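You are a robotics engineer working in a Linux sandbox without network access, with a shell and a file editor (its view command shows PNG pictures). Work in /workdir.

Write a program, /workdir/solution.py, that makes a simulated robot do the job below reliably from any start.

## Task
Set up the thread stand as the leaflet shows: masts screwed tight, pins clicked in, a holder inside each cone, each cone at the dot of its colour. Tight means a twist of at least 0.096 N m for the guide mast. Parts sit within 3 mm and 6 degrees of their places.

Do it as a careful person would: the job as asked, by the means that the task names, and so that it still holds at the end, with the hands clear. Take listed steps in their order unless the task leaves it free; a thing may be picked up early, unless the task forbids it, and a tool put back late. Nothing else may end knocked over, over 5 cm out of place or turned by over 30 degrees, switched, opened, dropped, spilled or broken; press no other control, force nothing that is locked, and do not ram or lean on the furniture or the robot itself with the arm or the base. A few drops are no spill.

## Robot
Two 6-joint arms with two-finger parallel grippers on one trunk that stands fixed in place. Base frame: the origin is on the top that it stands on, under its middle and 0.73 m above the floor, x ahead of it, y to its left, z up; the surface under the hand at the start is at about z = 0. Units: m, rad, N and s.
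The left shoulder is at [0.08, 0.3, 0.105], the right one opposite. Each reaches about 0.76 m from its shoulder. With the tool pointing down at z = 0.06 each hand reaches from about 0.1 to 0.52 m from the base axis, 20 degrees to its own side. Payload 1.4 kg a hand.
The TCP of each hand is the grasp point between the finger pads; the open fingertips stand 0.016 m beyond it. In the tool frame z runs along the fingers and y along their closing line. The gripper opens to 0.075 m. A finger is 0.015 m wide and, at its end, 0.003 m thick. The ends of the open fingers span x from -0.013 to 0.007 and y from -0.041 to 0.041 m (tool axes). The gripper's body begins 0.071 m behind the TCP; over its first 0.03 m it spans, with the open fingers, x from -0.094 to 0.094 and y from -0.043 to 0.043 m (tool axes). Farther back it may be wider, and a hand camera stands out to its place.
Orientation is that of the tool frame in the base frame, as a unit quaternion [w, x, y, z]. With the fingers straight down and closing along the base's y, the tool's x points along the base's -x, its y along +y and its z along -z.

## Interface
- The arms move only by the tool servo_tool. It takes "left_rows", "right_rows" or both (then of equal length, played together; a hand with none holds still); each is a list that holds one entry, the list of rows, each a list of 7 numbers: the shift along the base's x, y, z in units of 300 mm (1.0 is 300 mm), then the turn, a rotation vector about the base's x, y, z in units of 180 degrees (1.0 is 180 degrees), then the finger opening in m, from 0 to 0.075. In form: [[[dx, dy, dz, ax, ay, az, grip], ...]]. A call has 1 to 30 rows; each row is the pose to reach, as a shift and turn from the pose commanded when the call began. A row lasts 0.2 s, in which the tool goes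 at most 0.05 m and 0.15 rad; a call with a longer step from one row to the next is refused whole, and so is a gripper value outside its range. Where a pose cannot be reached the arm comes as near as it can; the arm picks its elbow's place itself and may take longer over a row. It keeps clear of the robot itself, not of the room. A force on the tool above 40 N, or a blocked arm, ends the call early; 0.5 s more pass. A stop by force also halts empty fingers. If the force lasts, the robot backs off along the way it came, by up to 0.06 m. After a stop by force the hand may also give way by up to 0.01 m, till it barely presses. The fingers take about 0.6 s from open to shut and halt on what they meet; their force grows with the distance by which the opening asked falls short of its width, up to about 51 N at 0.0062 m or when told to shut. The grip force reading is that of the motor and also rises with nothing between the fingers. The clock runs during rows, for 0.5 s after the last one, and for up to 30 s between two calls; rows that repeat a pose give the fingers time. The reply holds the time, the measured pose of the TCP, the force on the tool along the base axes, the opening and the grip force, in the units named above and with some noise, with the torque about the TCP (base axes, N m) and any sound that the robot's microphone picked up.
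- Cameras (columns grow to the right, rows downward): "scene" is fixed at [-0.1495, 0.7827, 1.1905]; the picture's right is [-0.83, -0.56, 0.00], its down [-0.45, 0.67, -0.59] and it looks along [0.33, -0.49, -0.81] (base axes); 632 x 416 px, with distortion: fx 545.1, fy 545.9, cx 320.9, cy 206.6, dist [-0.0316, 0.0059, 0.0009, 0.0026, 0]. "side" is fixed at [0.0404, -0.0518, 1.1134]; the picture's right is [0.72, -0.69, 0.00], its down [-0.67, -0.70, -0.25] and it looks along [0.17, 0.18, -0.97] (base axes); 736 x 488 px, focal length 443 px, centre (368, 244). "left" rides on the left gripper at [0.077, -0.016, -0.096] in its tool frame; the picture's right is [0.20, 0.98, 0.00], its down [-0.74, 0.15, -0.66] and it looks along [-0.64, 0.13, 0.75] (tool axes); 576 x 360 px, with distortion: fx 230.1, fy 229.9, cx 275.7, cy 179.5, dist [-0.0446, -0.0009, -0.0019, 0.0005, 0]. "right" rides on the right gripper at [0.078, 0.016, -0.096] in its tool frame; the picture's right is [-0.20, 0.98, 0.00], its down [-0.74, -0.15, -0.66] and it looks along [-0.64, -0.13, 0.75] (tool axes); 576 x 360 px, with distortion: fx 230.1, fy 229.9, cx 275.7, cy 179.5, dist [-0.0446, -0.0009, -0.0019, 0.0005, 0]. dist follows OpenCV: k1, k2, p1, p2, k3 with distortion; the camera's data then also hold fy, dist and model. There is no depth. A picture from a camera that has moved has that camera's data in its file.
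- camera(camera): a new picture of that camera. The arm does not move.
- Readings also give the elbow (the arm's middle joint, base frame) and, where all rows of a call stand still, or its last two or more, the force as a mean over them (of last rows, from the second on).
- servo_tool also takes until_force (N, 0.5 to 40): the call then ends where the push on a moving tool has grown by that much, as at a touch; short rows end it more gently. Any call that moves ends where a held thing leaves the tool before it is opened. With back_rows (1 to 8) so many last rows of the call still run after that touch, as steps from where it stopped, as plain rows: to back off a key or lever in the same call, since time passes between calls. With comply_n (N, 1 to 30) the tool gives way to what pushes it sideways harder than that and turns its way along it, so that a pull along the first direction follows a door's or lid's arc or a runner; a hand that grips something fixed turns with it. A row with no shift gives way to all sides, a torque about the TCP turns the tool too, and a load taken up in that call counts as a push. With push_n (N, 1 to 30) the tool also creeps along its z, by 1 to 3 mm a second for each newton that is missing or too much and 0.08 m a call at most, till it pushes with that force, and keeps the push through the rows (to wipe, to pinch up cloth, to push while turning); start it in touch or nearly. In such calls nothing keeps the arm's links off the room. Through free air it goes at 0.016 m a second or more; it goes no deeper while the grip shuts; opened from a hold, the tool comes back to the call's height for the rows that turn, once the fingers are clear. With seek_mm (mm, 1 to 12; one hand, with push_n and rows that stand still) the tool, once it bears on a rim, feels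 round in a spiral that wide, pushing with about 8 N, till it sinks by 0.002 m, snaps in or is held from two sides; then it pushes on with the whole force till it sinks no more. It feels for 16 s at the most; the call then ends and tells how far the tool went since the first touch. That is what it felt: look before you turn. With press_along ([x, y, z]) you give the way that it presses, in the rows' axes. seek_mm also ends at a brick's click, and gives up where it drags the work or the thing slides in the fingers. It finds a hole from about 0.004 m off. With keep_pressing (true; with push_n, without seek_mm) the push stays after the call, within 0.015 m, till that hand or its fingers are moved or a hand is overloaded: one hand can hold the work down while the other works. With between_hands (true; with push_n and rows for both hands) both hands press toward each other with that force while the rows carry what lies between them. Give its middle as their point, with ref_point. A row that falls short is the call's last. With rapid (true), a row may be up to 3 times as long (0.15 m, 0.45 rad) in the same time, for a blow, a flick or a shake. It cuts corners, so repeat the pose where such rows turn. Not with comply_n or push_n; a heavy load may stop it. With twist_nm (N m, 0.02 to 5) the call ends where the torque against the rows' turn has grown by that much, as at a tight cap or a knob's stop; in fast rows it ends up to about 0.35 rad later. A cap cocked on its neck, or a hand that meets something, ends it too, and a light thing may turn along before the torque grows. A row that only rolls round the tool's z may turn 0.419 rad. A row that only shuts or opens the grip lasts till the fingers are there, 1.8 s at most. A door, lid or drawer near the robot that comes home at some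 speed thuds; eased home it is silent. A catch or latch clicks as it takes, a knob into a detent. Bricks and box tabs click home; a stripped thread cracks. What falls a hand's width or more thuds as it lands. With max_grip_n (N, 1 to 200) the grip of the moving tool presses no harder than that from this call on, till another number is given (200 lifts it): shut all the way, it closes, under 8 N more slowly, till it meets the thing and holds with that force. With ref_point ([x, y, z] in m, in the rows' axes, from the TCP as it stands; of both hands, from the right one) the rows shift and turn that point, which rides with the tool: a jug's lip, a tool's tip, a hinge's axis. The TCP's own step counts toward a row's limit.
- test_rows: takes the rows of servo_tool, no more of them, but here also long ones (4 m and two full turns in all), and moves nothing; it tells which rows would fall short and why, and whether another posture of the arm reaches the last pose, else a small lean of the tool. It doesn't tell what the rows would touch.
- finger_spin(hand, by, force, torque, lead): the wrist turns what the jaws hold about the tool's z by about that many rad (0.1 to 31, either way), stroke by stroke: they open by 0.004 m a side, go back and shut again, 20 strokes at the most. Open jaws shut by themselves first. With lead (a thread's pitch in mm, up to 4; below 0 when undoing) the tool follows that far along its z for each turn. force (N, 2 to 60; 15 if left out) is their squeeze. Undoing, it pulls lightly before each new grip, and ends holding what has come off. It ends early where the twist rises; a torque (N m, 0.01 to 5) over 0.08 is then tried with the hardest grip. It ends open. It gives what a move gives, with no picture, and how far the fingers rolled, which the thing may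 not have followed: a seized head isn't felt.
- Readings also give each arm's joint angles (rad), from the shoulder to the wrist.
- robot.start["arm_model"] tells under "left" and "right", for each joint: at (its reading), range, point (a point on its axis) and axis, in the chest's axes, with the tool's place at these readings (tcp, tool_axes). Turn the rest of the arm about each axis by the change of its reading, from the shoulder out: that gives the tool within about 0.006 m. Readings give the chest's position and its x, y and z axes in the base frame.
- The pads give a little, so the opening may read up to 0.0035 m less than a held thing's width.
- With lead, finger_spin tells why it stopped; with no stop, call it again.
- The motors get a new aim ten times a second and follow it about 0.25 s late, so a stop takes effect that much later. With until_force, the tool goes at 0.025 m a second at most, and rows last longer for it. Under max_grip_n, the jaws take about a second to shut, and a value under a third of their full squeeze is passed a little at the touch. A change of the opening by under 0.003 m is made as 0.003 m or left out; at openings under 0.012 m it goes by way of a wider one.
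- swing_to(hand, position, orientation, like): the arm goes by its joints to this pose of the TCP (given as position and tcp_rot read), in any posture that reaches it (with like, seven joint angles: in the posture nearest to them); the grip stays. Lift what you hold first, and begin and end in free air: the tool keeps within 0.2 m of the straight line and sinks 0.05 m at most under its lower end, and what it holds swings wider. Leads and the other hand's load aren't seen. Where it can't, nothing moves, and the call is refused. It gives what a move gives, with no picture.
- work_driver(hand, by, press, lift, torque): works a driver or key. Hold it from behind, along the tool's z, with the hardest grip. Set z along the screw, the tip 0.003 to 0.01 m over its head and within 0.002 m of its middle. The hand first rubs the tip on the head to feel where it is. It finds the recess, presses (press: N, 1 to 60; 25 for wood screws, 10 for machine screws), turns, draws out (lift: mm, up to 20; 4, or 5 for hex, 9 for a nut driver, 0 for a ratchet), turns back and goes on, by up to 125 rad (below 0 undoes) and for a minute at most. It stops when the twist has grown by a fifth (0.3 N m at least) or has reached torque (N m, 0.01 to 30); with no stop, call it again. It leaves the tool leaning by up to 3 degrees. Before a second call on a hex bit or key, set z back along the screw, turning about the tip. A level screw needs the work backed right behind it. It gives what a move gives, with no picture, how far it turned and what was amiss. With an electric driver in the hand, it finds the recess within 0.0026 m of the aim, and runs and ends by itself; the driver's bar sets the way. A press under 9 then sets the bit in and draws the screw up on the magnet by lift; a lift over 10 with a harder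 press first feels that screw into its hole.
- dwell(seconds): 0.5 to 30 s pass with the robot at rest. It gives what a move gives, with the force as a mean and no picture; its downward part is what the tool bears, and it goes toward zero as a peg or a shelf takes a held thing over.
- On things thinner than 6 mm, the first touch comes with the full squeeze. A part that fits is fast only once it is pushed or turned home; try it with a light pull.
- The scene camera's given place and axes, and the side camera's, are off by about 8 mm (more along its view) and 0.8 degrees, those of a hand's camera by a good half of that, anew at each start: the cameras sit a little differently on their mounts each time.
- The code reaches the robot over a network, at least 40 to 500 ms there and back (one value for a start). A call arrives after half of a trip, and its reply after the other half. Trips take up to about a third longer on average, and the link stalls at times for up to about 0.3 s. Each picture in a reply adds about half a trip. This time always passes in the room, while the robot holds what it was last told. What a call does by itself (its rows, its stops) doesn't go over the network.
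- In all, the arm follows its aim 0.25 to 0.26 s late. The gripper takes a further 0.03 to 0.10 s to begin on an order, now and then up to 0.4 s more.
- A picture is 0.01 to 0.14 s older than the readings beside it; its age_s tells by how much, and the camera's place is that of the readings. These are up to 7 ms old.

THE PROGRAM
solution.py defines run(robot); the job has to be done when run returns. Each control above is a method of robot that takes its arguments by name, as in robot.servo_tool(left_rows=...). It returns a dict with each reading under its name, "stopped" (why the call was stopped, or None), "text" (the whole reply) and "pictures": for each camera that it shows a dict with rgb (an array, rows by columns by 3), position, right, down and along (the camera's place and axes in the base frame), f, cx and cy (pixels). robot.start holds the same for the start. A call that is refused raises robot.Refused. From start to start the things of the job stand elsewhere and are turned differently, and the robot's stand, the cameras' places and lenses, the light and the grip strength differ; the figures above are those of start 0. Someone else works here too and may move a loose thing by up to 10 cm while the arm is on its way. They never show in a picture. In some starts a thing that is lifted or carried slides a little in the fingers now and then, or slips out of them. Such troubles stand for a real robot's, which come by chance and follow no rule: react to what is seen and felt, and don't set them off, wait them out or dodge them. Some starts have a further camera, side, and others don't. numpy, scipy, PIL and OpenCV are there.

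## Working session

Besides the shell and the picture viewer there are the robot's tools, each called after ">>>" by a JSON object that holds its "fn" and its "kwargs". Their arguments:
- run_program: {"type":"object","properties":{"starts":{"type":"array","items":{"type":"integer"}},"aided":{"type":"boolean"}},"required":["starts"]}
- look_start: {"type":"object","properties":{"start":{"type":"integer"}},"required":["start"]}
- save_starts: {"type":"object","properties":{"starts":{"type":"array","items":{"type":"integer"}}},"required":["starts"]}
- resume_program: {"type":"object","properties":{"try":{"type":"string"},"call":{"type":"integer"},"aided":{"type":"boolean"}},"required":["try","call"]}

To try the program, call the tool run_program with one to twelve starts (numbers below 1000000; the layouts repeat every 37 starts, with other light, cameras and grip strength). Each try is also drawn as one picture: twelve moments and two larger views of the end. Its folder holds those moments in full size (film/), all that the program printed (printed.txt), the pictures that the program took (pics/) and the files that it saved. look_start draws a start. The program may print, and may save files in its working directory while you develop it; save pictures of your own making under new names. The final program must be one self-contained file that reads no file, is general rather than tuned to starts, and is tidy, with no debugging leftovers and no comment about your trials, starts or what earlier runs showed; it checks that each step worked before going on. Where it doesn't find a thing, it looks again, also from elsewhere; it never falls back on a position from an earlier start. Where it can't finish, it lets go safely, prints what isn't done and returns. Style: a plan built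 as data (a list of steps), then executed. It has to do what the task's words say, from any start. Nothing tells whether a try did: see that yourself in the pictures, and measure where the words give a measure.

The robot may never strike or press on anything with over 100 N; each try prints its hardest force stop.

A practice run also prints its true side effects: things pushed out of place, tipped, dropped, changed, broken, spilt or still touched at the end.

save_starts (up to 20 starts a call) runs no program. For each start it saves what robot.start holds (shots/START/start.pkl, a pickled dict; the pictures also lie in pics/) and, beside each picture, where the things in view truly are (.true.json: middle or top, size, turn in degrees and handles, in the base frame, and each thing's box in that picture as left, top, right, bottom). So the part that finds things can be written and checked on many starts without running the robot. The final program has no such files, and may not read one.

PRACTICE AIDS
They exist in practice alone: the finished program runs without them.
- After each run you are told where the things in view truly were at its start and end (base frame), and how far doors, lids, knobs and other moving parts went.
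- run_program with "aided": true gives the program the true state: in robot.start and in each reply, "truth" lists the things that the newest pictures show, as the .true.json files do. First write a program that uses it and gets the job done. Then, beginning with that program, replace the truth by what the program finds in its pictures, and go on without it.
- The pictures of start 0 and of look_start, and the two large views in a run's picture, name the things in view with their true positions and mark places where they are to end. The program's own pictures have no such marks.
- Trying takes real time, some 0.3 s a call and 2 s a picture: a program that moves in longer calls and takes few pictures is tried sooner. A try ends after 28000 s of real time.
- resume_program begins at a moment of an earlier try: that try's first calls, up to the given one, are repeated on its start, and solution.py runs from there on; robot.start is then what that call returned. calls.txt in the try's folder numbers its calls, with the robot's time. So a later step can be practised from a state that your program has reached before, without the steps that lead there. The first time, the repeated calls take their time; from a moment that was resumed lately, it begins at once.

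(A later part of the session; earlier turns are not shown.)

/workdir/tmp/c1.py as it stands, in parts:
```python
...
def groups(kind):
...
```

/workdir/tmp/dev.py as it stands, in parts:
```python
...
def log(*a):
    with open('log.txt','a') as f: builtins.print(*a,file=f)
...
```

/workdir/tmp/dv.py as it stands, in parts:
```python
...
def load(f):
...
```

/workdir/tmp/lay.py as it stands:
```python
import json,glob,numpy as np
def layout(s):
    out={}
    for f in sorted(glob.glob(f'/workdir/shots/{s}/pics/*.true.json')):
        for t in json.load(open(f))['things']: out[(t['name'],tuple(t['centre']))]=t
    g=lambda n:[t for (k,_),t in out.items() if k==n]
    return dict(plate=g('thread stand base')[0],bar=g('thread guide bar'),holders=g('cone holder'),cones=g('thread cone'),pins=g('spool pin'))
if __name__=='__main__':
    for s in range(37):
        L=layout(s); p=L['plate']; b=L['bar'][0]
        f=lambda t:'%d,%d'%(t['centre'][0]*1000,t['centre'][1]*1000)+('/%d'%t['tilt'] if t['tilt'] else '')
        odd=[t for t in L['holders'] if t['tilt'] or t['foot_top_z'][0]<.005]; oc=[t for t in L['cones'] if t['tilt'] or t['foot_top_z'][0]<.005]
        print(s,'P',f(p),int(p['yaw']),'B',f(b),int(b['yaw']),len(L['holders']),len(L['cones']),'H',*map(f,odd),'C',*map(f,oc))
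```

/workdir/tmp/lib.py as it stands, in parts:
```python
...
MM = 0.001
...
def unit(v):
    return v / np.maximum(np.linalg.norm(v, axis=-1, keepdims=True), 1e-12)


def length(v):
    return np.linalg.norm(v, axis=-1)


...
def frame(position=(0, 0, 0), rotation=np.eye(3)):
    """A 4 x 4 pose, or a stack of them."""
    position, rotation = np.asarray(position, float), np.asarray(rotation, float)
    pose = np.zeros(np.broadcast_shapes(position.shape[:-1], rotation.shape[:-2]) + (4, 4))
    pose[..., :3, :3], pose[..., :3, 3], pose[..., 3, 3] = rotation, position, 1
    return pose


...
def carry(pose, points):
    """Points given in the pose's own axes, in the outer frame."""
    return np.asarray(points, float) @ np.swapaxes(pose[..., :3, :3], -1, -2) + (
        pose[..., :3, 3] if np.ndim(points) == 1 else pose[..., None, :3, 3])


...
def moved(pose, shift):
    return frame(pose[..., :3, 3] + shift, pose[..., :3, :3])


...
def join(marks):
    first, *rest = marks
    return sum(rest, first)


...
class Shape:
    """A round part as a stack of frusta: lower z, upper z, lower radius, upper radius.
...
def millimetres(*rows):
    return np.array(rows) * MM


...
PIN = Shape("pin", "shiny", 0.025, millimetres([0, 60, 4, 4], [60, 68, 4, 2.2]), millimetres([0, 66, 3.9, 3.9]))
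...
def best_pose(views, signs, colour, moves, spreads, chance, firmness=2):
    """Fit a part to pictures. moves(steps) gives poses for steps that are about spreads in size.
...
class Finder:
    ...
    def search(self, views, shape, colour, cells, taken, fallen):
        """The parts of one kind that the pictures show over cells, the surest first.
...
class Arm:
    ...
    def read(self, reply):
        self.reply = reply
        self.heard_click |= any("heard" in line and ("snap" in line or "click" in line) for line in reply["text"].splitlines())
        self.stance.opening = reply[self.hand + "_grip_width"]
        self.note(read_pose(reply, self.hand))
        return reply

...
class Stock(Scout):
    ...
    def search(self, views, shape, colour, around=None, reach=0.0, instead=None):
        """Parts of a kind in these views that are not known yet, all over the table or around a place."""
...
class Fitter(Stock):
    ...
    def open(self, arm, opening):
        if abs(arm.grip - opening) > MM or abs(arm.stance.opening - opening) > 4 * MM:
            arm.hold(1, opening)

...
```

```bash
cd /workdir && cat src/e_parts.py
```

```text
# ---------------------------------------------------------------- the parts
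# A part's frame lies in its foot, z along its axis. The bar lies along its x.

def beads(start, end, radius, pitch=None):
    """Spheres along a line: x, y, z and radius."""
    start, end = np.asarray(start, float), np.asarray(end, float)
    count = int(np.ceil(length(end - start) / (pitch or 1.3 * radius))) + 1
    return np.c_[np.linspace(start, end, count), np.full(count, radius)]


def rod_beads(rods):
    """Rods are rows of two ends and two radii."""
    return np.concatenate([beads(rod[:3], rod[3:6], (rod[6] + rod[7]) / 2) for rod in np.asarray(rods)])


@dataclass(eq=False)
class Shape:
    """A round part as a stack of frusta: lower z, upper z, lower radius, upper radius.

    drawn: the frusta whose outline shows in a picture, if not the same.
    finish: "dark", "white", "coloured" or "shiny".
    covered: the end, -1 or 1, whose face is hidden by something else, the rim of which lies rim farther out.
    """
    name: str
    finish: str
    mass: float
    frusta: np.ndarray
    drawn: np.ndarray = None
    covered: int = 0
    rim: float = 0.0

    @property
    def height(self):
        return self.frusta[:, 1].max()

    @property
    def middle(self):
        return Z * self.height / 2

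    def radius(self, z):
        return np.interp(z, self.frusta[:, :2].ravel(), self.frusta[:, 2:].ravel())

    def level_of(self, width):
        """How far from its foot a tapered part has this width."""
        return np.interp(-width / 2, -self.frusta[:, 2:].ravel(), self.frusta[:, :2].ravel())

    def rods(self):
        return np.array([[0, 0, low, 0, 0, high, wide, narrow] for low, high, wide, narrow in self.frusta])

    def hulls(self):
        return [np.r_[circle(12) * wide + Z * low, circle(12) * narrow + Z * high] for low, high, wide, narrow in self.frusta]

    def core(self):
        """Points well inside the part, toward its ends."""
        return np.outer([0.3, 0.55, 0.8] if self.finish == "shiny" else [0.2, 0.7], Z * self.height)

    def outline(self, eyes):
        """For eyes in the part's frame: runs of three points on the outline, each point with
        the piece of line that it stands for and a direction that leads out of the part."""
        toward, away, level = np.arctan2(eyes[:, 1:2], eyes[:, :1]), length(eyes[:, None, :2]), eyes[:, 2:]
        pieces = []
        for low, high, wide, narrow in self.frusta if self.drawn is None else self.drawn:
            slope = (narrow - wide) / (high - low)
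            half = np.arccos(np.clip((wide + slope * (level - low)) / away, -1, 1))
            count = 3 * int(np.ceil((high - low) / 0.022))
            z = (low + (np.arange(count) + 0.5) / count * (high - low))[:, None]
            for side in (-1, 1):
                out = radial(toward + side * half)
                pieces.append((out * (wide + slope * (z - low)) + z * Z, (out * slope + Z) * (high - low) / count, out))
            count = 6 if wide > 8 * MM else 3
            for z, radius, way in ((low, wide, -1), (high, narrow, 1)):
                beyond = (level - z) * way > 0
                capped, z = beyond & (way != self.covered), (z + way * self.rim * beyond * (way == self.covered))[..., None]
                arc = np.where(capped, np.pi - half, half)
                out = radial(toward + np.pi * capped + arc * (2 * np.arange(count) + 1 - count) / count)
                along = np.cross(Z, out) * radius * 2 * arc[..., None] / count
                pieces.append((out * radius + z * Z, along, out * (way * slope if way == self.covered else 1) + way * Z))
        return [np.concatenate(column, 1) for column in zip(*(np.broadcast_arrays(*piece) for piece in pieces))]


class BoxShape(Shape):
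    """A flat box that lies along its x."""

    def __init__(self, name, finish, mass, size):
        self.half = np.array(size) * MM / 2
        super().__init__(name, finish, mass, np.array([[0, 2 * self.half[2], self.half[1], self.half[1]]]))

    def rods(self):
        return np.array([[*(self.half * [-1, 0, 1]), *(self.half * [1, 0, 1]), self.half[1], self.half[1]]])

    def core(self):
        return self.half * lattice([-0.9, -0.45, 0.45, 0.9], [0], [1.5])

    def hulls(self):
        return [box_corners(self.half * [low, -1, 0], self.half * [low + 0.25, 1, 2]) for low in np.arange(-1, 1, 0.25)]

    def outline(self, eyes):
        pieces = []
        for along, count in enumerate((24, 3)):
            steps = (2 * np.arange(count)[:, None] + 1 - count) / count * np.eye(3)[along]
            for side, level in itertools.product((-1, 1), repeat=2):
                faces = np.array([np.eye(3)[1 - along] * side, Z * level])
                facing = (eyes - self.middle) @ faces.T > abs(faces) @ self.half
                shows = (facing[:, 0] != facing[:, 1])[:, None, None]
                piece = np.eye(3)[along] * 2 * self.half / count * (1, 5)[along]
                pieces.append(((steps + faces.sum(0)) * self.half + self.middle, piece * shows, faces.sum(0)))
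        return [np.concatenate(column, 1) for column in zip(*(np.broadcast_arrays(*piece) for piece in pieces))]


class Rings(Shape):
    """Circles in the top of a part, lighter than what is round them or, with way -1, darker."""

    def __init__(self, middles, radius, way):
        super().__init__("rings", "white", 0, np.zeros((1, 4)))
        ring = np.tile(circle(12), (len(middles), 1))
        self.lines = np.repeat(middles, 12, 0) + ring * radius, np.cross(Z, ring) * radius * np.pi / 6, ring * way

    def outline(self, eyes):
        points, pieces, outward = (np.broadcast_to(column, (len(eyes), *column.shape)) for column in self.lines)
        return points, pieces * (eyes[:, None, 2:] > points[..., 2:]), outward


def millimetres(*rows):
    return np.array(rows) * MM


MAST = Shape("mast", "shiny", 0.08, millimetres([0, 16, 8.5, 8.5], [16, 135, 7.5, 7.5], [135, 150, 3, 3]),
             millimetres([0, 135, 7.6, 7.5], [135, 150, 3, 3]))
PIN = Shape("pin", "shiny", 0.025, millimetres([0, 60, 4, 4], [60, 68, 4, 2.2]), millimetres([0, 66, 3.9, 3.9]))
RODS = (MAST, PIN)
HOLDER = Shape("holder", "dark", 0.01, millimetres([0, 28, 13, 9]))
CONE = Shape("cone", "coloured", 0.06, millimetres([0, 73, 24, 17], [73, 85, 10.5, 10]), millimetres([6.5, 74.5, 23, 16.5]), -1, 4.5 * MM)
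BAR = BoxShape("guide bar", "dark", 0.06, (330, 16, 8))
COLLAR = Shape("collar", "shiny", 0, millimetres([0, 16, 8.3, 8.3]), covered=1)
PLUG = Shape("plug", "dark", 0, millimetres([0, 12, 3.6, 3.7]), covered=1)
BORE, EYELETS = Rings([Z * HOLDER.height], 4.4 * MM, -1), Rings(np.outer(STATIONS, X) + Z * BAR.height, 4.9 * MM, 1)
# What shows best of a part that the hand holds.
TELLTALES = {MAST: (COLLAR,), PIN: (PLUG,), HOLDER: (HOLDER, BORE), CONE: (CONE,), BAR: (EYELETS,)}
RACK = BoxShape("rack of pins", "coloured", 0.05, (214, 32, 12))
RACK_HOLES = np.outer(np.arange(-2, 3), X * 0.045)
WOOD = 0.42 * np.exp(0.63j)


@dataclass(eq=False)
class Place:
    """Where a part may be let go; for a seat on the plate, in the plate's frame.

    mouth: how far above that the part comes free of the hole, stud or pin.
    """
    pose: np.ndarray
    mouth: float = 0.0
    on_plate: bool = False

    def now(self, locator):
        return locator.plate @ self.pose if self.on_plate else self.pose


def seats(points, level, mouth):
    return [Place(frame([x, y, level]), mouth, True) for x, y, _ in points]


FASTENING_TRAVEL = 4 * MM
PIN_TOP = PIN.height - 12 * MM
SEATS = {MAST: seats(STUDS, FASTENING_TRAVEL, 10 * MM), PIN: seats(HOLES, FASTENING_TRAVEL - 12 * MM, 8 * MM),
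         HOLDER: seats(HOLES, 0, PIN_TOP), CONE: seats(HOLES, 0, PIN_TOP),
         BAR: [Place(moved(turn(2, np.pi / 2), STUDS.mean(0) + 0.135 * Z), 15 * MM, True)]}


@dataclass(eq=False)
class Part:
    """mouth: how far it has to rise to come free. seat: its Place on the plate, and local its pose there.

    fallen: it may have come to rest in any way. propped: it rests on or against other things.
    origin: the Place where it was first found.
    sureness: how well the pictures bear it out at present; trusted: they have done so beyond doubt.
    """
    shape: Shape
    pose: np.ndarray
    colour: complex = None
    mouth: float = 0.0
    seat: Place = None
    local: np.ndarray = None
    origin: Place = None
    fastened: bool = False
    fallen: bool = False
    propped: bool = False
    sureness: float = 0.0
    trusted: bool = False

    @property
    def foot(self):
        return self.pose[:3, 3]

    @property
    def axis(self):
        return self.pose[:3, 2]

    @property
    def middle(self):
        return carry(self.pose, self.shape.middle)

    @property
    def upright(self):
        return self.axis[2] > 0.8

    @property
    def lying(self):
        return abs(self.axis[2]) < 0.7

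    @property
    def signs(self):
        """The shapes by which it shows in a picture."""
        return (PIN, PLUG) if self.shape is PIN and not self.mouth else (self.shape,)

    def rods(self):
        rods = self.shape.rods()
        return np.c_[carry(self.pose, rods[:, :3]), carry(self.pose, rods[:, 3:6]), rods[:, 6:]]


# ---------------------------------------------------------------- parts in pictures

@functools.lru_cache(32)
def likeness(view, finish, colour):
    """The image in which a finish shows best. For a dark, grey or coloured one it tells
    how much each pixel is like it: 1 at the most, about 0 if unlike."""
    if finish in ("shiny", "white"):
        return np.log(view.rgb) if finish == "shiny" else view.light
    tint = cv2.GaussianBlur(np.log(view.rgb), (0, 0), 0.7)
    tint = chroma(tint.reshape(-1, 3)).reshape(tint.shape[:2])
    if finish == "dark":
        away = np.hypot(abs(tint + 0.02j) / 0.22, np.maximum(view.light + 1.3, 0) / 0.8)
    elif finish == "grey":
        away = np.hypot(abs(tint) / 0.4, np.minimum(view.light + 0.6, 0) / 0.6)
    else:
        away = np.hypot(np.maximum(1 - (tint / colour).real, 0), 1.5 * (tint / colour).imag) * max(1, 0.7 / abs(colour) - 0.3)
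    return (1 - np.log2(1 + np.minimum(away, 1.7))).astype(np.float32)


def evidence(view, shape, colour, poses, blur, sharp):
    """For each pose: the pixels of its outline that the picture bears out, that are in sight, and all.

    The picture is probed blur pixels inside and outside the outline. sharp: a strong edge
    counts more than a faint one, which tells its place better than whether it is there.
    """
    eyes = carry(inverse(poses), view.eye)
    points, pieces, outward = shape.outline(eyes)
    sights = points - eyes[:, None]
    distance = length(sights)
    across = np.cross(pieces, sights) * (view.focal[0] / distance ** 2)[..., None]
    weight = length(across)
    step = unit(across) * (np.sign(dot(across, outward)) * blur * distance / view.focal[0])[..., None]
    inner, outer = view.project(carry(poses, points - step)), view.project(carry(poses, points + step))
    seen = np.minimum(*(sample(view.depth, pixels, cv2.INTER_NEAREST) for pixels in (inner, outer))) > distance
    image = np.atleast_3d(likeness(view, shape.finish, colour))
    inside, outside = (sample(image, pixels).reshape(len(poses), -1, 3, image.shape[2]) for pixels in (inner, outer))
    steps = inside - outside
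    if shape.finish == "shiny":
        contrast = (length(steps - 0.6 * steps.mean(-1, keepdims=True)).min(2) / 0.06) ** 2
        fit = (np.log1p(contrast) / 3 if sharp else contrast / (contrast + 1)) * (abs(chroma(inside.mean(2))) < 0.55)
    else:
        fit = np.tanh(steps / (0.7 if sharp else 0.4)).mean((2, 3))
    runs = weight.reshape(len(poses), -1, 3).sum(2)
    in_sight = runs * seen.reshape(len(poses), -1, 3).all(2)
    return np.array([(fit * in_sight).sum(1), in_sight.sum(1), runs.sum(1)])


def support(views, signs, colour, poses, blur=1.2, sharp=False):
    """The evidence of several views for all the signs of a part together."""
    total = np.zeros((3, len(poses)))
    middles = carry(poses, signs[0].middle)
    for view, shape in itertools.product(views, signs):
        ahead = unit(middles - view.eye) @ view.pose[:3, 2]
        near = np.flatnonzero((ahead > 0.45) & (length(middles - view.eye) < 0.5))
        for first in range(0, len(near), 2000):
            batch = near[first:first + 2000]
            total[:, batch] += evidence(view, shape, colour, poses[batch], blur, sharp)
    return total


def share(total, doubt=30):
    """The share of the outline in sight that is borne out; little to go by counts against it."""
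    return total[0] / (total[1] + doubt)


def best_pose(views, signs, colour, moves, spreads, chance, firmness=2):
    """Fit a part to pictures. moves(steps) gives poses for steps that are about spreads in size.

    Gives the pose and its merit. firmness: what it costs to go beyond the spreads.
    """
    middle, cover = np.zeros(len(spreads)), np.eye(len(spreads))
    widest = 1.5 if signs[0].finish == "shiny" else 3
    for blur in (3, 2.2, 1.5, 1.2, 1.1, 1.0):
        steps = np.r_[[middle], chance.multivariate_normal(middle, cover, 60 * len(spreads))]
        good, in_sight, _ = support(views, signs, colour, moves(steps * spreads), min(blur, widest), blur < 1.5)
        merit = good - 0.25 * in_sight - firmness * np.log1p(steps ** 2).sum(1)
        best = steps[np.argsort(-merit)[:6 * len(spreads)]]
        middle, cover = best.mean(0), 1.5 * np.cov(best.T) + 0.1 * cover
    return moves(middle[None] * spreads)[0], merit.max()


class Finder:
    """Finds the parts that rest on the table in pictures whose poses are known."""

    def __init__(self, world, chance):
        self.world, self.locator, self.chance = world, world.locator, chance

    def ground(self, points):
        """The level of what lies under points, the loose bar and the rack included."""
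        levels = self.locator.floor(points)
        for part in self.world.parts:
            if part.shape in (BAR, RACK) and not part.seat:
                levels = np.where(within(part.pose, part.shape.half[:2], points), part.foot[2] + part.shape.height, levels)
        return levels

    def sunk(self, shape, poses):
        """How deep a part in these poses would lie in the table, the mat or the plate."""
        corners = carry(poses, np.concatenate(shape.hulls()))
        return (self.locator.floor(corners) - corners[..., 2]).max(-1, keepdims=True)

    def rested(self, shape, middles, attitudes):
        """Poses with these attitudes, their middles over middles, let down on what is under them."""
        poses = moved(attitudes, middles - carry(attitudes, shape.middle))
        return moved(poses, Z * self.sunk(shape, poses))

    def laid(self, shape, middles, heading):
        """Poses of a part on its side, its middle over middles, that bridge the steps under it."""
        levels = np.linspace(0, shape.height, 10)
        along, radii = levels - shape.height / 2, shape.radius(levels)
        track = middles[:, None] + np.outer(along, radial(heading))
        sides = np.outer(0.6 * radii, radial(heading + np.pi / 2))
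        heights = np.maximum(self.ground(track + sides), self.ground(track - sides)) + radii
        slopes = (heights[:, None, 5:] - heights[:, :5, None]) / (along[5:] - along[:5, None])
        bridges = (heights[:, :5, None] - slopes * along[:5, None]).reshape(-1, 25)
        slope = np.take_along_axis(slopes.reshape(-1, 25), bridges.argmax(1)[:, None], 1)[:, 0]
        attitudes = turn(2, heading) @ turn(1, np.pi / 2 - np.arctan(slope))
        return moved(attitudes, np.c_[middles[:, :2], bridges.max(1)] - carry(attitudes, shape.middle))

    def fit(self, views, part, reach):
        """Bring the pose of a resting part into line with the pictures; gives how well they bear it out."""
        shape, start, middle = part.shape, part.pose, part.middle
        astride = np.ptp(self.ground(carry(start, np.concatenate(shape.hulls()) * [1.15, 1.15, 1]))) > 0
        swing, standing = 3 * reach / shape.height, False
        if part.propped or part.lying and astride:
            spreads = [reach, reach, reach, swing, swing, swing]
        elif shape in (BAR, RACK):
            spreads = [reach, reach, reach * (shape is BAR), 0, 0, 4 * reach]
        elif part.seat:
            spreads = [0, 0, reach * (shape not in RODS), 0.04, 0.04, 0]
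        elif part.mouth or part.lying:
            spreads = [reach, reach, 0, 0, 0, swing * part.lying]
        else:
            spreads, standing = [reach, reach, 0, *[0.25 * astride * (shape not in RODS)] * 2, 0], True
        spreads, pivot = np.array(spreads), frame(0 * Z if part.seat else shape.middle)

        def moves(steps):
            steps = steps @ np.eye(6)[spreads > 0]
            if standing:
                return self.rested(shape, middle + steps[:, :3], nudge(frame(0 * Z, start[:3, :3]), steps * [0, 0, 0, 1, 1, 1]))
            poses = nudge(start @ pivot, steps) @ inverse(pivot)
            return moved(poses, Z * np.maximum(self.sunk(shape, poses), 0)) if part.propped else poses

        part.pose, _ = best_pose(views, part.signs, part.colour, moves, spreads[spreads > 0], self.chance)
        if part.seat:
            part.local = inverse(self.locator.plate) @ part.pose
        shares = [share(support(views, (sign,), part.colour, part.pose[None]), doubt) for sign, doubt in zip(part.signs, (30, 8))]
        return np.prod(np.maximum(shares, 0)) ** (1 / len(shares))

    def search(self, views, shape, colour, cells, taken, fallen):
        """The parts of one kind that the pictures show over cells, the surest first.

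        taken: the parts that are known already. fallen: it may have come to rest in any way.
        """
        @functools.cache
        def widened(view, finish):
            return cv2.dilate(likeness(view, finish, colour), np.ones((4, 4), np.uint8))

        def filled(points, finish="grey" if shape in RODS else shape.finish):
            like, count = 0, 0.1
            for view in views:
                seen = view.sees(points) & (length(points - view.eye) < 0.5)
                like, count = like + seen * np.maximum(sample(widened(view, finish), view.project(points)), 0), count + seen
            return (like + 0.038) / count

        def likely(batches):
            poses = np.concatenate([poses[filled(carry(poses, shape.core())).min(1) > 0.3] for poses in batches])
            if shape is PIN:
                poses = poses[filled(carry(poses, PLUG.middle), "dark") > 0.4]
            return poses[self.chance.permutation(len(poses))[:40000 if shape in RODS else 5000]]

        families, propped = [self.rested(shape, cells, np.eye(4))] if shape is MAST else [], []
        if fallen and shape in (CONE, HOLDER):
            levels = self.locator.floor(cells)[:, None] + shape.radius(0) + np.arange(6, 60, 9) * MM
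            middles = (cells[:, None] * [1, 1, 0] + levels[..., None] * Z).reshape(-1, 3)
            middles = np.repeat(middles[np.argsort(-filled(middles))[:400]], 25, 0)
            propped = likely([axis_frame(middles, self.chance.normal(size=middles.shape)) @ frame(-shape.middle)])
        levels = self.locator.floor(cells)[:, None] + np.r_[shape.height / 2, shape.radius(shape.height / 2) + [0, 0.009 * fallen]]
        cells = cells[filled(cells[:, None] * [1, 1, 0] + levels[..., None] * Z).max(1) > 0.42]
        if shape in (BAR, RACK):
            flat = cells * [1, 1, 0] + Z * self.locator.floor(cells)[:, None]
            poses = likely(moved(turn(2, heading), flat) for heading in np.arange(0, np.pi, 0.035))
            families.append(self.rested(shape, poses[:, :3, 3], frame(0 * Z, poses[:, :3, :3])))
        elif shape is not MAST:
            families += [likely([self.rested(shape, cells, turn(0, flip))]) for flip in (0, np.pi)[:1 + (fallen and shape is HOLDER)]]
        if shape in (CONE, HOLDER) or shape in RODS and fallen:
            headings = np.linspace(0, 2 * np.pi, 96 if shape in RODS else 16, endpoint=False).reshape(2, -1)
            families += [likely(self.laid(shape, cells, heading) for heading in half) for half in headings]
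        return self.pick_out(views, Part(shape, None, colour), families, propped, taken)

    def pick_out(self, views, kind, families, propped, taken):
        """Fit the best poses of each family, and keep those that are borne out and leave each other room."""
        shape, fitted = kind.shape, []
        for poses in families + [propped] * bool(len(propped)):
            scores = share(support(views, kind.signs, kind.colour, poses, 1.5 if shape in RODS else 3))
            middles = carry(poses, shape.middle)
            for _ in range(8):
                if not len(scores) or scores.max() < 0.35:
                    break
                part = Part(shape, poses[scores.argmax()], kind.colour, propped=poses is propped)
                scores[length(middles - part.middle) < max(0.02, shape.height / 3)] = 0
                if not any(clash(part, other) for other in taken):
                    part.sureness = self.fit(views, part, 3 * MM) + (-0.1 if part.propped else 0.04 * part.upright)
                    fitted.append(part)
        found = []
        for part in sorted(fitted, key=lambda part: -part.sureness):
            if part.sureness > 0.35 and not any(clash(part, other) for other in found):
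                found.append(part)
        return found


def clash(part, other):
    """Whether two parts would take the same room."""
    mine, theirs = rod_beads(part.rods()), rod_beads(other.rods())
    return (length(mine[:, None, :3] - theirs[:, :3]) < 0.75 * (mine[:, 3:] + theirs[:, 3])).any()
```

```bash
cd /workdir && cat src/h_grasp.py
```

```text
# ---------------------------------------------------------------- choosing grasps

PAD = np.array([-2.5, 0, 4]) * MM
LIFT = 0.014


class Handling:
    """How a kind of part is held.

    Its grips are the tool's poses in the part's frame: the pads' middle at a level and an offset
    along x, drawn back by shallow, and the tool leant from the part's axis about its closing line.
    The part may be spun about its axis in any of them. capture: from how far off it finds its seat.
    play: how far it commonly lies off in the fingers: across and along itself, and pivoted between the pads.
    """

    def __init__(self, levels, leans, opening, squeeze, capture, play, retreat, shallows=(0,), offsets=(0,), spins=24):
        level, lean, shallow, offset = (lattice(levels, leans, shallows, offsets) * [MM, np.pi / 180, MM, MM]).T
        self.grips = grip_pose(level, lean, offset) @ frame(-np.outer(shallow, Z))
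        self.costs = 60 * shallow + 3 * abs(offset) + 8 * abs(level - level[0]) + (lean < -0.1) * (1.2 if len(offsets) == 1 and capture < 1.5 else 0.1)
        self.spins = turn(2, np.arange(spins) * 2 * np.pi / spins)
        self.opening, self.squeeze, self.capture, self.retreat = opening * MM, squeeze, capture * MM, np.array(retreat) * MM
        self.play = np.array([play[0], 0.4, play[1], play[2], 12]) * MM

    def way_out(self, grips):
        """The hand's move out of each grip: its retreat, or straight back if it comes from the part's side."""
        return frame(np.where(grips[..., 2, 2:3] > -0.5, -Z * max(length(self.retreat), 0.038), self.retreat))


def grip_pose(level, lean, offset=0.0):
    return frame(np.multiply.outer(level, Z) + np.multiply.outer(offset, X)) @ turn(1, np.pi - lean) @ frame(-PAD)


def leans(*upright):
    """Leans for a standing part, and those for a lying one."""
    return [*upright, *(way * lean for lean in (66, 78, 92, 106, 120, 134) for way in (1, -1))]


HANDLING = {
    MAST: Handling([90, 72], leans(0, 10, 18, 26, 34, 42, 50, 58), 38, 200, 1.15, (1.2, 0.3, 20), [-28, 0, -12], (0, 7, 11)),
    PIN: Handling([50], leans(0, 8, 16, 24, 32, 40, 47, 54, 60), 30, 200, 1.1, (1.2, 0.3, 20), [0, 0, -38], (0, 10, 14)),
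    HOLDER: Handling([17, 20], leans(0, 10, 20, 30, 38, 45, 58, -10, -20, -30, -55), 44, 200, 2.0, (1.0, 1.0, 25), [0, 0, -32], (0, 4, 7)),
    CONE: Handling([60, 48], leans(0, 10, 18, 26, 34, 42, 50, 58, -15, -30, -42, -54), 60, 35, 3.0, (1.0, 1.0, 20), [0, 0, -48], (0, 8)),
    BAR: Handling([4], range(-40, 41, 8), 40, 200, 1.0, (0.7, 1.2, 25), [0, 0, -28], (5,), (0, 34, -34, 66, -66), 2),
}


def gaps_round(shape, grips, opening):
    """How far the open hand is from the part itself in each grip."""
    spheres = hand_spheres("left", opening)
    return (Obstacles(shape.rods(), [box(frame(Z), -X, X)]).distance(carry(grips, spheres[:, :3])) - spheres[:, 3]).min(1)


def dread(ways, mishaps):
    """What it costs that ways come near postures in which something has gone wrong."""
    return sum(0.6 * np.exp(-(length((np.nan_to_num(ways) - mishap) * JOINT_SWEEP).min(-1) / 0.05) ** 2) for mishap in mishaps)


@dataclass
class Leg:
    """One arm takes a part with this grip and lets it go at the first of these places that will do, or else anywhere."""
    arm: Arm
    grip: np.ndarray
    places: list


class Planner:
    """Finds the grasps, and the places to hand over or turn a part, that bring it to its seat."""

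    def __init__(self, world, finder):
        self.world, self.finder, self.locator, self.chance = world, finder, world.locator, finder.chance

    def room(self, arm, part):
        return Room(arm, self.world.obstacles(arm.hand, (part,), parked=True), HANDLING[part.shape].opening)

    def costs(self, room, shape, place, grips, tries=99, care=1.0):
        """What it costs to take or leave a part at a place, by grip and spin; infinite if it can't be done.

        tries: how many spins of each grip are looked into. care scales the margins.
        """
        arm, handling = room.arm, HANDLING[shape]
        tools = place.now(self.locator) @ handling.spins @ grips[:, None]
        postures = arm.solve(np.stack([tools, tools @ handling.way_out(grips[:, None]), moved(tools, Z * (place.mouth + LIFT))], 2))
        lowest = carry(tools, [[0.086, 0, -0.11], [-0.08, 0, -0.07]])[..., 2].min(2)
        reach = np.where(lowest > 0.018, joint_room(postures).min(2), -1)
        reach[reach > 0] = arm.room(postures[reach > 0]).min(1)
        tilt = np.arccos(np.clip(-tools[..., 2, 2], -1, 1))
        costs = np.where(reach > 0.045 * care, 0.015 / np.maximum(reach, 0.01) + 0.4 * tilt ** 2, np.inf)
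        costs += dread(postures, arm.mishaps)
        costs[costs.argsort(1).argsort(1) >= tries] = np.inf
        open_ones = np.isfinite(costs)
        gaps = room.clearance(postures[open_ones].reshape(-1, 6)).reshape(-1, 3).min(1)
        costs[open_ones] += np.where(gaps > 3 * MM * care, 0.002 / np.maximum(gaps - 2 * MM, MM), np.inf)
        return costs

    def free_spots(self, part, count, size):
        """Some spots with size of free room on the mat or the table, most of them within reach of both arms."""
        locator = self.locator
        cells = carry(locator.mat, lattice(np.arange(-0.3, 0.16, 0.015), span(0.48, 0.015), [-MAT_TOP]))
        away = np.array([length((cells - arm_root(hand))[:, :2]) for hand in HANDS])
        ground = cells[:, None] + np.r_[[0 * Z], circle(6) / 2, circle(14)] * (size + 0.012)
        floors = locator.floor(ground)
        gaps = self.world.obstacles(None, (part,), parked=True).distance(ground + Z * (floors[..., None] + 8 * MM))
        free = (np.ptp(floors, axis=1) == 0) & (floors[:, 0] < PLATE_TOP) & (gaps.min(1) > 9 * MM)
        odds = free * (away.min(0) > 0.17) * (away.min(0) < 0.42) * (1e-9 + (1 + 12 * part.upright * (away.max(0) < 0.47)))
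        if not part.upright:
            odds *= np.exp(-length(cells - part.middle) / 0.25)
        return cells[self.chance.choice(len(cells), min(count, np.count_nonzero(odds)), False, (odds + 1e-30) / (odds + 1e-30).sum())]

    def free_seats(self, shape):
        """The holes or studs in which a rod may wait."""
        return [seat for seat in SEATS[shape] if shape in RODS and all(part.seat is not seat for part in self.world.parts)]

    def standing(self, part, count):
        return [Place(pose) for pose in self.finder.rested(part.shape, self.free_spots(part, count, part.shape.radius(0)), np.eye(4))]

    def tipped(self, shape, place):
        """Places on the rim of its foot from which a part drops into a standing one."""
        attitudes = turn(2, np.arange(6) * np.pi / 3) @ turn(1, 0.5 * np.arctan2(shape.radius(0), shape.height / 2))
        return [Place(pose) for pose in self.finder.rested(shape, place.pose[:3, 3], attitudes)]

    def lying(self, part, count, lift):
        """Places for a part on its side, let go from lift higher up to leave room for the fingertips."""
        spots = self.free_spots(part, count, part.shape.height / 2)
        return [Place(moved(pose, Z * lift)) for heading in np.arange(8) * np.pi / 4 for pose in self.finder.laid(part.shape, spots, heading)]

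    def stopovers(self, part, goal):
        """Yield more and more places where the part may wait on its way, each with the pose in which it comes to rest."""
        yield [(seat, seat) for seat in self.free_seats(part.shape) if seat is not goal]
        if part.shape in (HOLDER, CONE):
            standing = self.standing(part, 24)
            yield [(place, place) for place in standing]
            if not part.upright:
                yield [(tipped, place) for place in standing[:8] for tipped in self.tipped(part.shape, place)]
        if not part.upright and part.shape is not BAR:
            yield [(Place(moved(place.pose, Z * 3 * MM * (part.shape in RODS))), place) for place in self.lying(part, 6, 0)]

    def resting_places(self, part):
        """Yield lists of places off the plate where a part can be let go, the better kinds first."""
        if part.shape is BAR:
            yield [part.origin]
            return
        standing = self.standing(part, 12)
        if part.shape not in RODS:
            yield standing
            yield [tipped for place in standing[:5] for tipped in self.tipped(part.shape, place)]
        yield self.lying(part, 5, 3 * MM)
        yield self.lying(part, 10, 8 * MM)
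        yield standing

    def place_for(self, arm, wanted):
        """Where the part that a hand holds can be set down: at the first wanted place that will do, or else on free ground.

        Gives the place, and the part's pose in the hand spun to suit it.
        """
        part, room = arm.held, self.room(arm, arm.held)
        for places in itertools.chain([[place] for place in wanted], self.resting_places(part)):
            costs = np.array([self.costs(room, part.shape, place, inverse(arm.in_hand)[None], care=0.4)[0] for place in places])
            if np.isfinite(costs).any():
                place, spin = np.unravel_index(costs.argmin(), costs.shape)
                return places[place], arm.in_hand @ inverse(HANDLING[part.shape].spins[spin])
        raise Trouble(f"the {part.shape.name} cannot be set down as it is held")

    def allowed(self, arm, part, grip):
        """Whether the hand can get into a grip and lift the part. Near the robot's body, the robot is asked."""
        room, tool = self.room(arm, part), part.pose @ grip
        way = arm.solve(np.r_[blend(tool @ HANDLING[part.shape].way_out(grip), tool, [0, 0.5, 1]), [moved(tool, Z * LIFT)]])
        if arm.room(way).min() < 0 or room.gaps_to_things(way)[:, 0].min() < 0:
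            return False
        if room.own_gaps(way).min() > 0.022:
            return True
        try:
            route = eased(room.route(arm.joints, way[0]))
        except Trouble:
            return False
        return arm.may_follow(np.r_[route[:-1:len(route) // 24 + 1], way])

    def odd_grips(self, arm, part, barred):
        """Grips of any kind, bred from random ones for the room that they leave: for each its cost, its posture and itself."""
        shape, handling, room = part.shape, HANDLING[part.shape], self.room(arm, part)
        deepest = np.clip(18 * MM - 0.7 * shape.radius(0), 7 * MM, 14 * MM)
        low, high = np.array([[-4, 0.3, -0.13 * (shape is BAR), -2.6, -1.1, 0], [4, 0.75, 0.13 * (shape is BAR), 2.6, 1.1, deepest]])

        def rate(genes):
            spin, level, offset, lean, skew, shallow = genes.reshape(-1, 6).T
            grips = turn(2, np.pi * (spin > 0) if shape is BAR else spin) @ grip_pose(level * shape.height, lean, offset)
            grips = grips @ frame(PAD) @ turn(2, skew) @ frame(-PAD - np.outer(shallow, Z))
            tools = part.pose @ grips
            ways = arm.solve(np.stack([tools, tools @ handling.way_out(grips), moved(tools, Z * (part.mouth + LIFT))], 1))
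            near = (joint_room(ways).min(1) > -0.1) & (tools[:, 2, 2] < 0)
            costs, lack = np.full((2, len(grips)), np.inf)
            if near.any():
                reach = arm.room(ways[near]).min(1)
                gaps = room.gaps_to_things(ways[near].reshape(-1, 6)).reshape(-1, 6).min(1)
                own = room.own_gaps(ways[near].reshape(-1, 6)).reshape(-1, 3).min(1)
                lack[near] = np.maximum([0.1 * (0.035 - reach), 2.5 * MM - gaps, -8 * MM - own,
                                         2 * MM - gaps_round(shape, grips[near], handling.opening)], 0).sum(0)
                costs[near] = (0.015 / np.maximum(reach, 0.035) + 0.002 / np.maximum(gaps - MM, MM) + 0.4 * (1 + tools[near, 2, 2])
                               + np.logaddexp(0, (5 * MM - own) / (3 * MM)) + dread(ways[near], arm.mishaps + barred))
            costs += 2 * skew ** 2 + 60 * shallow + abs(level - 0.55) + 8 * abs(offset) + 1000 * lack
            return costs, lack, ways[:, 0], grips

        genes = self.chance.uniform(low, high, (6000, 6))
        genes = genes[rate(genes)[0].argsort()[:20]]
        for scatter in (0.06, 0.05, 0.04, 0.03, 0.02, 0.015, 0.01):
            changes = self.chance.normal(size=(20, 14, 6)) * scatter * (high - low) * [0.7, 3, 3, 0.7, 1.5, 3]
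            brood = np.clip(genes[:, None] + changes * (np.arange(14) > 0)[:, None], low, high)
            genes = brood[np.arange(20), rate(brood)[0].reshape(20, -1).argmin(1)]
        return [(cost, joints, grip) for cost, lack, joints, grip in zip(*rate(genes)) if lack < 0.5 * MM]

    def fetching(self, part):
        """A leg that only gets a part out of a tight spot, gripped anywhere, at any lean and even askew."""
        barred = {arm: [] for arm in self.world.arms.values()}
        for _ in range(3):
            offers = [(*offer, arm) for arm in barred for offer in self.odd_grips(arm, part, barred[arm])]
            for _, joints, grip, arm in sorted(offers, key=lambda offer: offer[0])[:12]:
                if self.allowed(arm, part, grip):
                    return Leg(arm, grip, [])
                barred[arm].append(joints)
        raise Trouble(f"no grasp reaches the {part.shape.name}")

    def first_leg(self, part, goal):
        """The first leg of the cheapest way to the goal."""
        shape, handling, arms = part.shape, HANDLING[part.shape], list(self.world.arms.values())
        rooms = [self.room(arm, part) for arm in arms]
        usable = gaps_round(shape, handling.grips, handling.opening) > 2 * MM
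        grips, extra = handling.grips[usable], handling.costs[usable]

        @functools.cache
        def table(place, tries=2):
            return np.array([self.costs(room, shape, place, grips, tries) for room in rooms])

        first = table(Place(part.pose, part.mouth), 99)
        if first.min() > 2.5:
            return self.fetching(part)
        places, leaving, taking = [goal], [table(goal, 99).min(2)], [np.inf + extra + np.zeros((2, 1))]
        for more in itertools.chain([[]], self.stopovers(part, goal)):
            places += [place for place, _ in more]
            leaving += [table(place).min(2) + 0.5 * place.on_plate for place, _ in more]
            taking += [table(settled).min(2) for _, settled in more]
            legs = (np.array(taking) + np.array(leaving)[:, None] + extra).min((2, 3)) + 1
            onward = dijkstra(np.where(np.isinf(legs), 0, legs), indices=0)
            totals = first.min(2) + extra + np.array(leaving) + 1 + onward[:, None, None]
            if totals.min() < 2.8 + 1.8 * (len(places) > 1) + 1.2 * (not part.upright):
                break
        place, arm, grip = np.unravel_index(totals.argmin(), totals.shape)
        leg = Leg(arms[arm], handling.spins[first[arm, grip].argmin()] @ grips[grip], [places[place]])
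        return leg if np.isfinite(totals.min()) and self.allowed(leg.arm, part, leg.grip) else self.fetching(part)

    def screwing(self, mast):
        """The arm and its tool poses, in the mast's frame, for the longest stroke that tightens the mast."""
        angles, offers = np.arange(0, -4 * np.pi, -np.pi / 18), []
        retreat = frame(HANDLING[MAST].retreat)
        for arm in self.world.arms.values():
            room = self.room(arm, mast)
            for level, lean in lattice([0.091, 0.1], np.radians([0, 6, 12, 20, 28])):
                grips = turn(2, angles) @ grip_pose(level, lean)
                postures = arm.solve(mast.seat.now(self.locator) @ np.stack([grips[:36], grips[:36] @ retreat]))
                good = arm.room(np.nan_to_num(postures)) > 0.05
                good[good] = room.clearance(postures[good]) > 6 * MM
                good, entry = np.tile(good, 2)
                smooth = np.tile(abs(postures[0] - np.roll(postures[0], 1, 0)).max(1) < 0.4, 2)
                for first in np.flatnonzero(good[:36]):
                    count = 1 + np.argmin(np.r_[(good & smooth)[first + 1:first + 19], False])
                    doors = np.flatnonzero(entry[first:first + count])
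                    if count > 4 and len(doors):
                        offers.append((count * (1 - 1.2 * lean), arm, grips[first:first + count], doors[0]))
        if not offers:
            raise Trouble("no hand can turn the mast")
        return max(offers, key=lambda offer: offer[0])[1:]
```

```bash
cd /workdir && cat > tmp/a_.py <<'E'
import glob,re,collections,numpy as np
R=collections.defaultdict(list)
for r in sorted(glob.glob('/workdir/runs/03[689]_start*')):
    kind=None;cur=None
    for l in open(r+'/log.txt'):
        if l.startswith('== '): kind=next((k for k in('mast tight','pin in','holder on','cone at','bar on') if k in l),None)
        m=re.search(r'first_leg -> (\w+) lean (-?\d+)',l)
        if m: lean=int(m[2])
        if re.search(r'\] put (left|right)',l): cur=[0,[]]
        if cur is not None:
            if 'dab foot' in l: cur[0]+=1
            m=re.search(r'held believed \[([^\]]*)\] \w+\[([^\]]*)\]',l)
            if m:
                a,b=(np.array(x.split(),float) for x in m.groups()); cur[1].append(np.linalg.norm((a-b)[:2]))
            if 'put -> ' in l or l.startswith('!!!'):
                if cur[0]: R[kind,lean].append((cur[0] if 'put' in l and '!!!' not in l else 99,cur[1][0] if cur[1] else np.nan,r[-3:]))
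                cur=None
for k in sorted(R,key=str):
    if k[0] in('mast tight','pin in'):
        a=R[k]; print(k,len(a),'dabs',sorted(x[0] for x in a)[::-1][:14],'med',np.median([x[0] for x in a]),'err',np.round(np.nanpercentile([x[1] for x in a]+[0],[50,90,100]),1))
E
python3 tmp/a_.py 2>&1 | sort -t, -k1,1 -k2,2n; sed -n 1,200p tmp/trace.py
```

```text
('mast tight', 18) 28 dabs [19, 19, 12, 8, 8, 6, 6, 6, 5, 4, 4, 4, 4, 4] med 4.0 err [0. 0. 0.]
('mast tight', 26) 18 dabs [27, 17, 12, 7, 5, 5, 5, 4, 4, 4, 4, 3, 3, 3] med 4.0 err [0. 0. 0.]
('mast tight', 34) 10 dabs [9, 9, 5, 5, 5, 4, 4, 3, 3, 3] med 4.5 err [0. 0. 0.]
('pin in', 0) 35 dabs [20, 7, 6, 5, 5, 5, 5, 4, 4, 4, 4, 4, 4, 4] med 4.0 err [0.9 2.6 3. ]
('pin in', 8) 36 dabs [9, 7, 5, 5, 5, 4, 4, 4, 4, 4, 4, 4, 4, 4] med 3.0 err [1.1 3.8 5.2]
('pin in', 16) 28 dabs [19, 13, 9, 8, 7, 6, 6, 6, 6, 6, 6, 5, 4, 4] med 4.0 err [1.6 3.4 8.5]
('pin in', 24) 10 dabs [14, 6, 4, 4, 4, 3, 3, 3, 3, 3] med 3.5 err [2.9 4.  5.2]
('pin in', 32) 7 dabs [99, 6, 4, 4, 4, 3, 3] med 4.0 err [4.6 7.1 8.2]
('pin in', 40) 20 dabs [21, 20, 19, 15, 8, 7, 5, 5, 5, 4, 4, 4, 4, 4] med 4.0 err [ 1.   4.4 11.6]
('pin in', 47) 2 dabs [4, 3] med 3.5 err [2.6 4.3 4.7]
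('pin in', 54) 5 dabs [99, 99, 26, 6, 6] med 26.0 err [4.1 8.2 8.3]
wrap(Stock,'add',lambda s,p:pstr(p)); wrap(Stock,'lose',lambda s,p:pstr(p))
wrap(Stock,'inspect',lambda s,p,*a:pstr(p),lambda s,r,p,*a:f'{len(r)} {pstr(p)}')
wrap(Stock,'refind',None,lambda s,r,p,*a:f'{r} {pstr(p)}')
wrap(Planner,'first_leg',None,lambda s,r,p,g:f'{r.arm.hand} lean {lean(r.grip)} at {mm(carry(r.grip,PAD))} skew {r.grip[2,1]:.2f} '+(f'to {mm(r.places[0].now(s.locator)[:3,3])} {"goal" if r.places[0] is g else "stop"}' if r.places else 'FETCH'))
wrap(Fitter,'watch',None,lambda s,r,a,p,v:pstr(p))
wrap(Fitter,'pick',lambda s,a,p,*r:a.hand+' '+pstr(p),lambda s,r,a,*x:hstr(a))
wrap(Fitter,'close',None,lambda s,r,a,w,*q:f'w {a.stance.opening*1000:.1f} of {w*1000:.1f}')
wrap(Arm,'settle',None,lambda s,r,*a:f'{r*1000:.1f}')
wrap(Fitter,'regard',lambda s,a,*x,**k:hstr(a),lambda s,r,a,*x,**k:hstr(a))
wrap(Fitter,'put',lambda s,a,p:a.hand,lambda s,p,a,w:f'off {mm(s.offset(a,p))} {tw(p.now(s.locator),a.tool@a.in_hand)[-22:]}')
wrap(Planner,'place_for',None,lambda s,r,a,w:'wanted' if w and r[0] is w[0] else f'OTHER {mm(r[0].now(s.locator)[:3,3])} ax{np.round(r[0].now(s.locator)[:3,2]*100)}')
wrap(Fitter,'touch_off',None,lambda s,r,a,p:hstr(a))
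wrap(Fitter,'click',None,lambda s,r,a:f'foot {mm((a.tool@a.in_hand)[:3,3])}')
wrap(Fitter,'release',lambda s,a,p,*r:f'off {mm(s.offset(a,p))}')
wrap(Fitter,'screw',lambda s,m:'')
wrap(Planner,'screwing',None,lambda s,r,m:f'{r[0].hand} lean {lean(r[1][0])} n {len(r[1])} door {r[2]}')
_follow=Arm.follow
def follow(s,path,*a,**k):
    r=_follow(s,path,*a,**k); who=sys._getframe(1).f_code.co_name; who2=sys._getframe(2).f_code.co_name
    if who in('dab','click') or who2=='lower' and who=='glide': log(f'      {who} foot',mm(carry(inverse(s.locator.plate),(s.tool@s.in_hand)[:3,3])),'aim',mm(carry(inverse(s.locator.plate),(s.tool_at(path[-1])@s.in_hand)[:3,3])),'F',r[s.hand+'_ft_force'],'rot',np.round(twist(s.tool_at(path[-1]),s.tool)[3:]*1000))
    if who=='stroke': log(f'      stroke w{s.stance.opening*1000:.1f} M',np.round(np.array(r[s.hand+'_moment'])*100),'miss',tw(s.tool_at(path[-1]),s.tool))
    return r
Arm.follow=follow
wrap(Fitter,'astray',None,lambda s,r,*a:f'{r*1000:.1f}')
wrap(Fitter,'centre',lambda s,a,p:f'off {mm(s.offset(a,p))}',lambda s,r,a,p:f'{tw(p.now(s.locator),a.tool@a.in_hand)}')
wrap(Arm,'may_follow',None,lambda s,r,p:f'{s.hand[0]} {r} own {Room(s,None,OPEN).own_gaps(p[-4:]).min()*1000:.0f}')
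```

```bash
cd /workdir && cat > tmp/a_.py <<'E'
from dv import *
import collections
chance=np.random.default_rng(0)
NEW=Shape("pin","shiny",0,millimetres([12,66,3.9,3.9]))
R=collections.defaultdict(list)
for r in sorted(glob.glob('/workdir/runs/03[689]_start*')):
    L=open(r+'/log.txt').read().split('\n'); on=False
    for i,l in enumerate(L):
        if l.startswith('== '): on='pin in' in l
        m=re.search(r'first_leg -> (\w+) lean (-?\d+)',l)
        if m and on:
            blk='\n'.join(L[i:i+8]); ids=re.findall(r' v(\d+) [lr] ',blk)[:2]; w=re.findall(r'watch -> pin\[([^\]]*)\]',blk)
            if len(ids)<2 or len(w)<2 or 'inspect' in blk: continue
            w=np.array([x.split() for x in w],float)*MM
            if abs(w[0,2]-.009)>1e-4: continue
            V=[load(f'{r}/v{int(k):03d}.pkl') for k in ids]
            nom=carry(V[0].mat,np.array([[.09,-.225-.045*k,0] for k in range(5)])); nom=nom[length(nom-w[0]).argmin()]
            if length(nom-w[0])>.015: continue
            view=unit((nom-V[1].eye)*[1,1,0]); side=np.cross(Z,view); out=[(w[1]-nom)@view,(w[1]-nom)@side]
            for sh in(PIN,NEW):
                p=frame(nom)
                for k in(1,2): p,_=best_pose(V[:k],(sh,),None,lambda s:moved(p,s@[X,Y]),[1.5*MM]*2,chance)
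                out+=[(p[:3,3]-nom)@view,(p[:3,3]-nom)@side]
            R[int(m[2])].append(np.array(out)*1000)
for k in sorted(R):
    a=np.array(R[k]); print(k,len(a),'mean',a.mean(0),'sd',a.std(0),'max',abs(a).max(0))
E
python3 tmp/a_.py
```

```text
0 34 mean [-0.1 -0.3 -0.3 -0.1 -1.8 -0.1] sd [1.2 1.  1.1 0.3 1.1 0.2] max [3.7 5.8 3.5 0.8 3.8 0.6]
8 36 mean [ 0.5  0.1  0.7  0.2 -0.8  0.1] sd [1.9 0.3 1.3 0.3 1.2 0.3] max [6.9 1.1 3.3 1.2 6.  1.4]
16 28 mean [ 0.9  0.2  1.2 -0.1 -0.8 -0. ] sd [2.9 1.5 1.9 0.4 1.2 0.4] max [10.8  7.7  3.7  0.9  3.4  1. ]
24 10 mean [ 2.7 -0.4  2.5 -0.3 -0.2 -0.3] sd [1.6 0.2 1.8 0.3 1.8 0.4] max [4.6 1.  4.5 1.  4.1 1.1]
32 6 mean [ 3.7  0.   3.3  0.1 -0.7  0.1] sd [2.6 0.4 2.9 0.3 0.4 0.2] max [6.  0.6 5.9 0.5 1.  0.4]
40 20 mean [-0.1  0.  -0.7  0.1 -0.5  0.1] sd [3.9 0.6 2.1 0.5 1.8 0.6] max [13.9  2.   7.1  1.6  7.5  1.7]
47 2 mean [-3.6 -0.5 -3.  -0.5 -2.8 -0.5] sd [3.  0.3 2.2 0.3 2.3 0.3] max [6.6 0.8 5.3 0.7 5.1 0.8]
54 3 mean [ 1.5  0.2  3.   0.2 -1.2  0.2] sd [5.9 0.3 3.  0.3 0.3 0.3] max [9.2 0.5 7.2 0.5 1.6 0.6]
```

```bash
cd /workdir && python3 - <<'E'
s=open('tmp/a_.py').read()
s=s.replace('NEW=Shape("pin","shiny",0,millimetres([12,66,3.9,3.9]))','''NEWS=[Shape("pin","shiny",0,millimetres(*m)) for m in([[12,66,3.9,3.9]],[[12,64,3.9,3.9]],[[12,61,3.9,3.9],[61,67,3.9,2.4]],[[10,65,3.9,3.9]])]''')
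s=s.replace('for sh in(PIN,NEW):','for sh in NEWS:').replace("out=[(w[1]-nom)@view,(w[1]-nom)@side]","out=[]").replace("out+=[(p[:3,3]-nom)@view,(p[:3,3]-nom)@side]","out+=[(p[:3,3]-nom)@view]")
s=s.replace("'mean',a.mean(0),'sd',a.std(0),'max',abs(a).max(0)","'med',np.median(a,0),'sd',a.std(0),'p90',np.percentile(abs(a),90,axis=0)")
open('tmp/a_.py','w').write(s)
E
python3 tmp/a_.py
```

```text
0 34 med [-1.6 -0.9 -0.6 -1.1] sd [0.9 1.  0.9 1.1] p90 [2.8 2.6 2.  2.5]
8 36 med [-0.5 -0.5  0.1  0.4] sd [1.5 1.1 1.1 1.3] p90 [2.7 1.4 1.7 1.8]
16 28 med [-0.6 -0.2  0.7  0.7] sd [1.4 1.1 0.7 1.5] p90 [3.1 2.  1.1 2.1]
24 10 med [-0.2 -0.   0.5  1.3] sd [0.7 0.8 1.5 2. ] p90 [0.9 1.1 3.2 2.2]
32 6 med [-0.5 -0.1  0.3  1.3] sd [0.4 0.3 0.9 1.3] p90 [1.  0.4 1.6 2.2]
40 20 med [ 0.1 -0.  -0.   0.9] sd [1.9 1.9 2.1 3.1] p90 [2.2 2.2 2.2 4. ]
47 2 med [-2.8 -0.2  0.3  0.9] sd [2.3 0.1 0.1 2.2] p90 [4.6 0.4 0.4 2.9]
54 3 med [-1.1 -1.3 -1.4 -2.7] sd [0.3 0.4 0.5 2.8] p90 [1.6 1.6 1.6 3.2]
```

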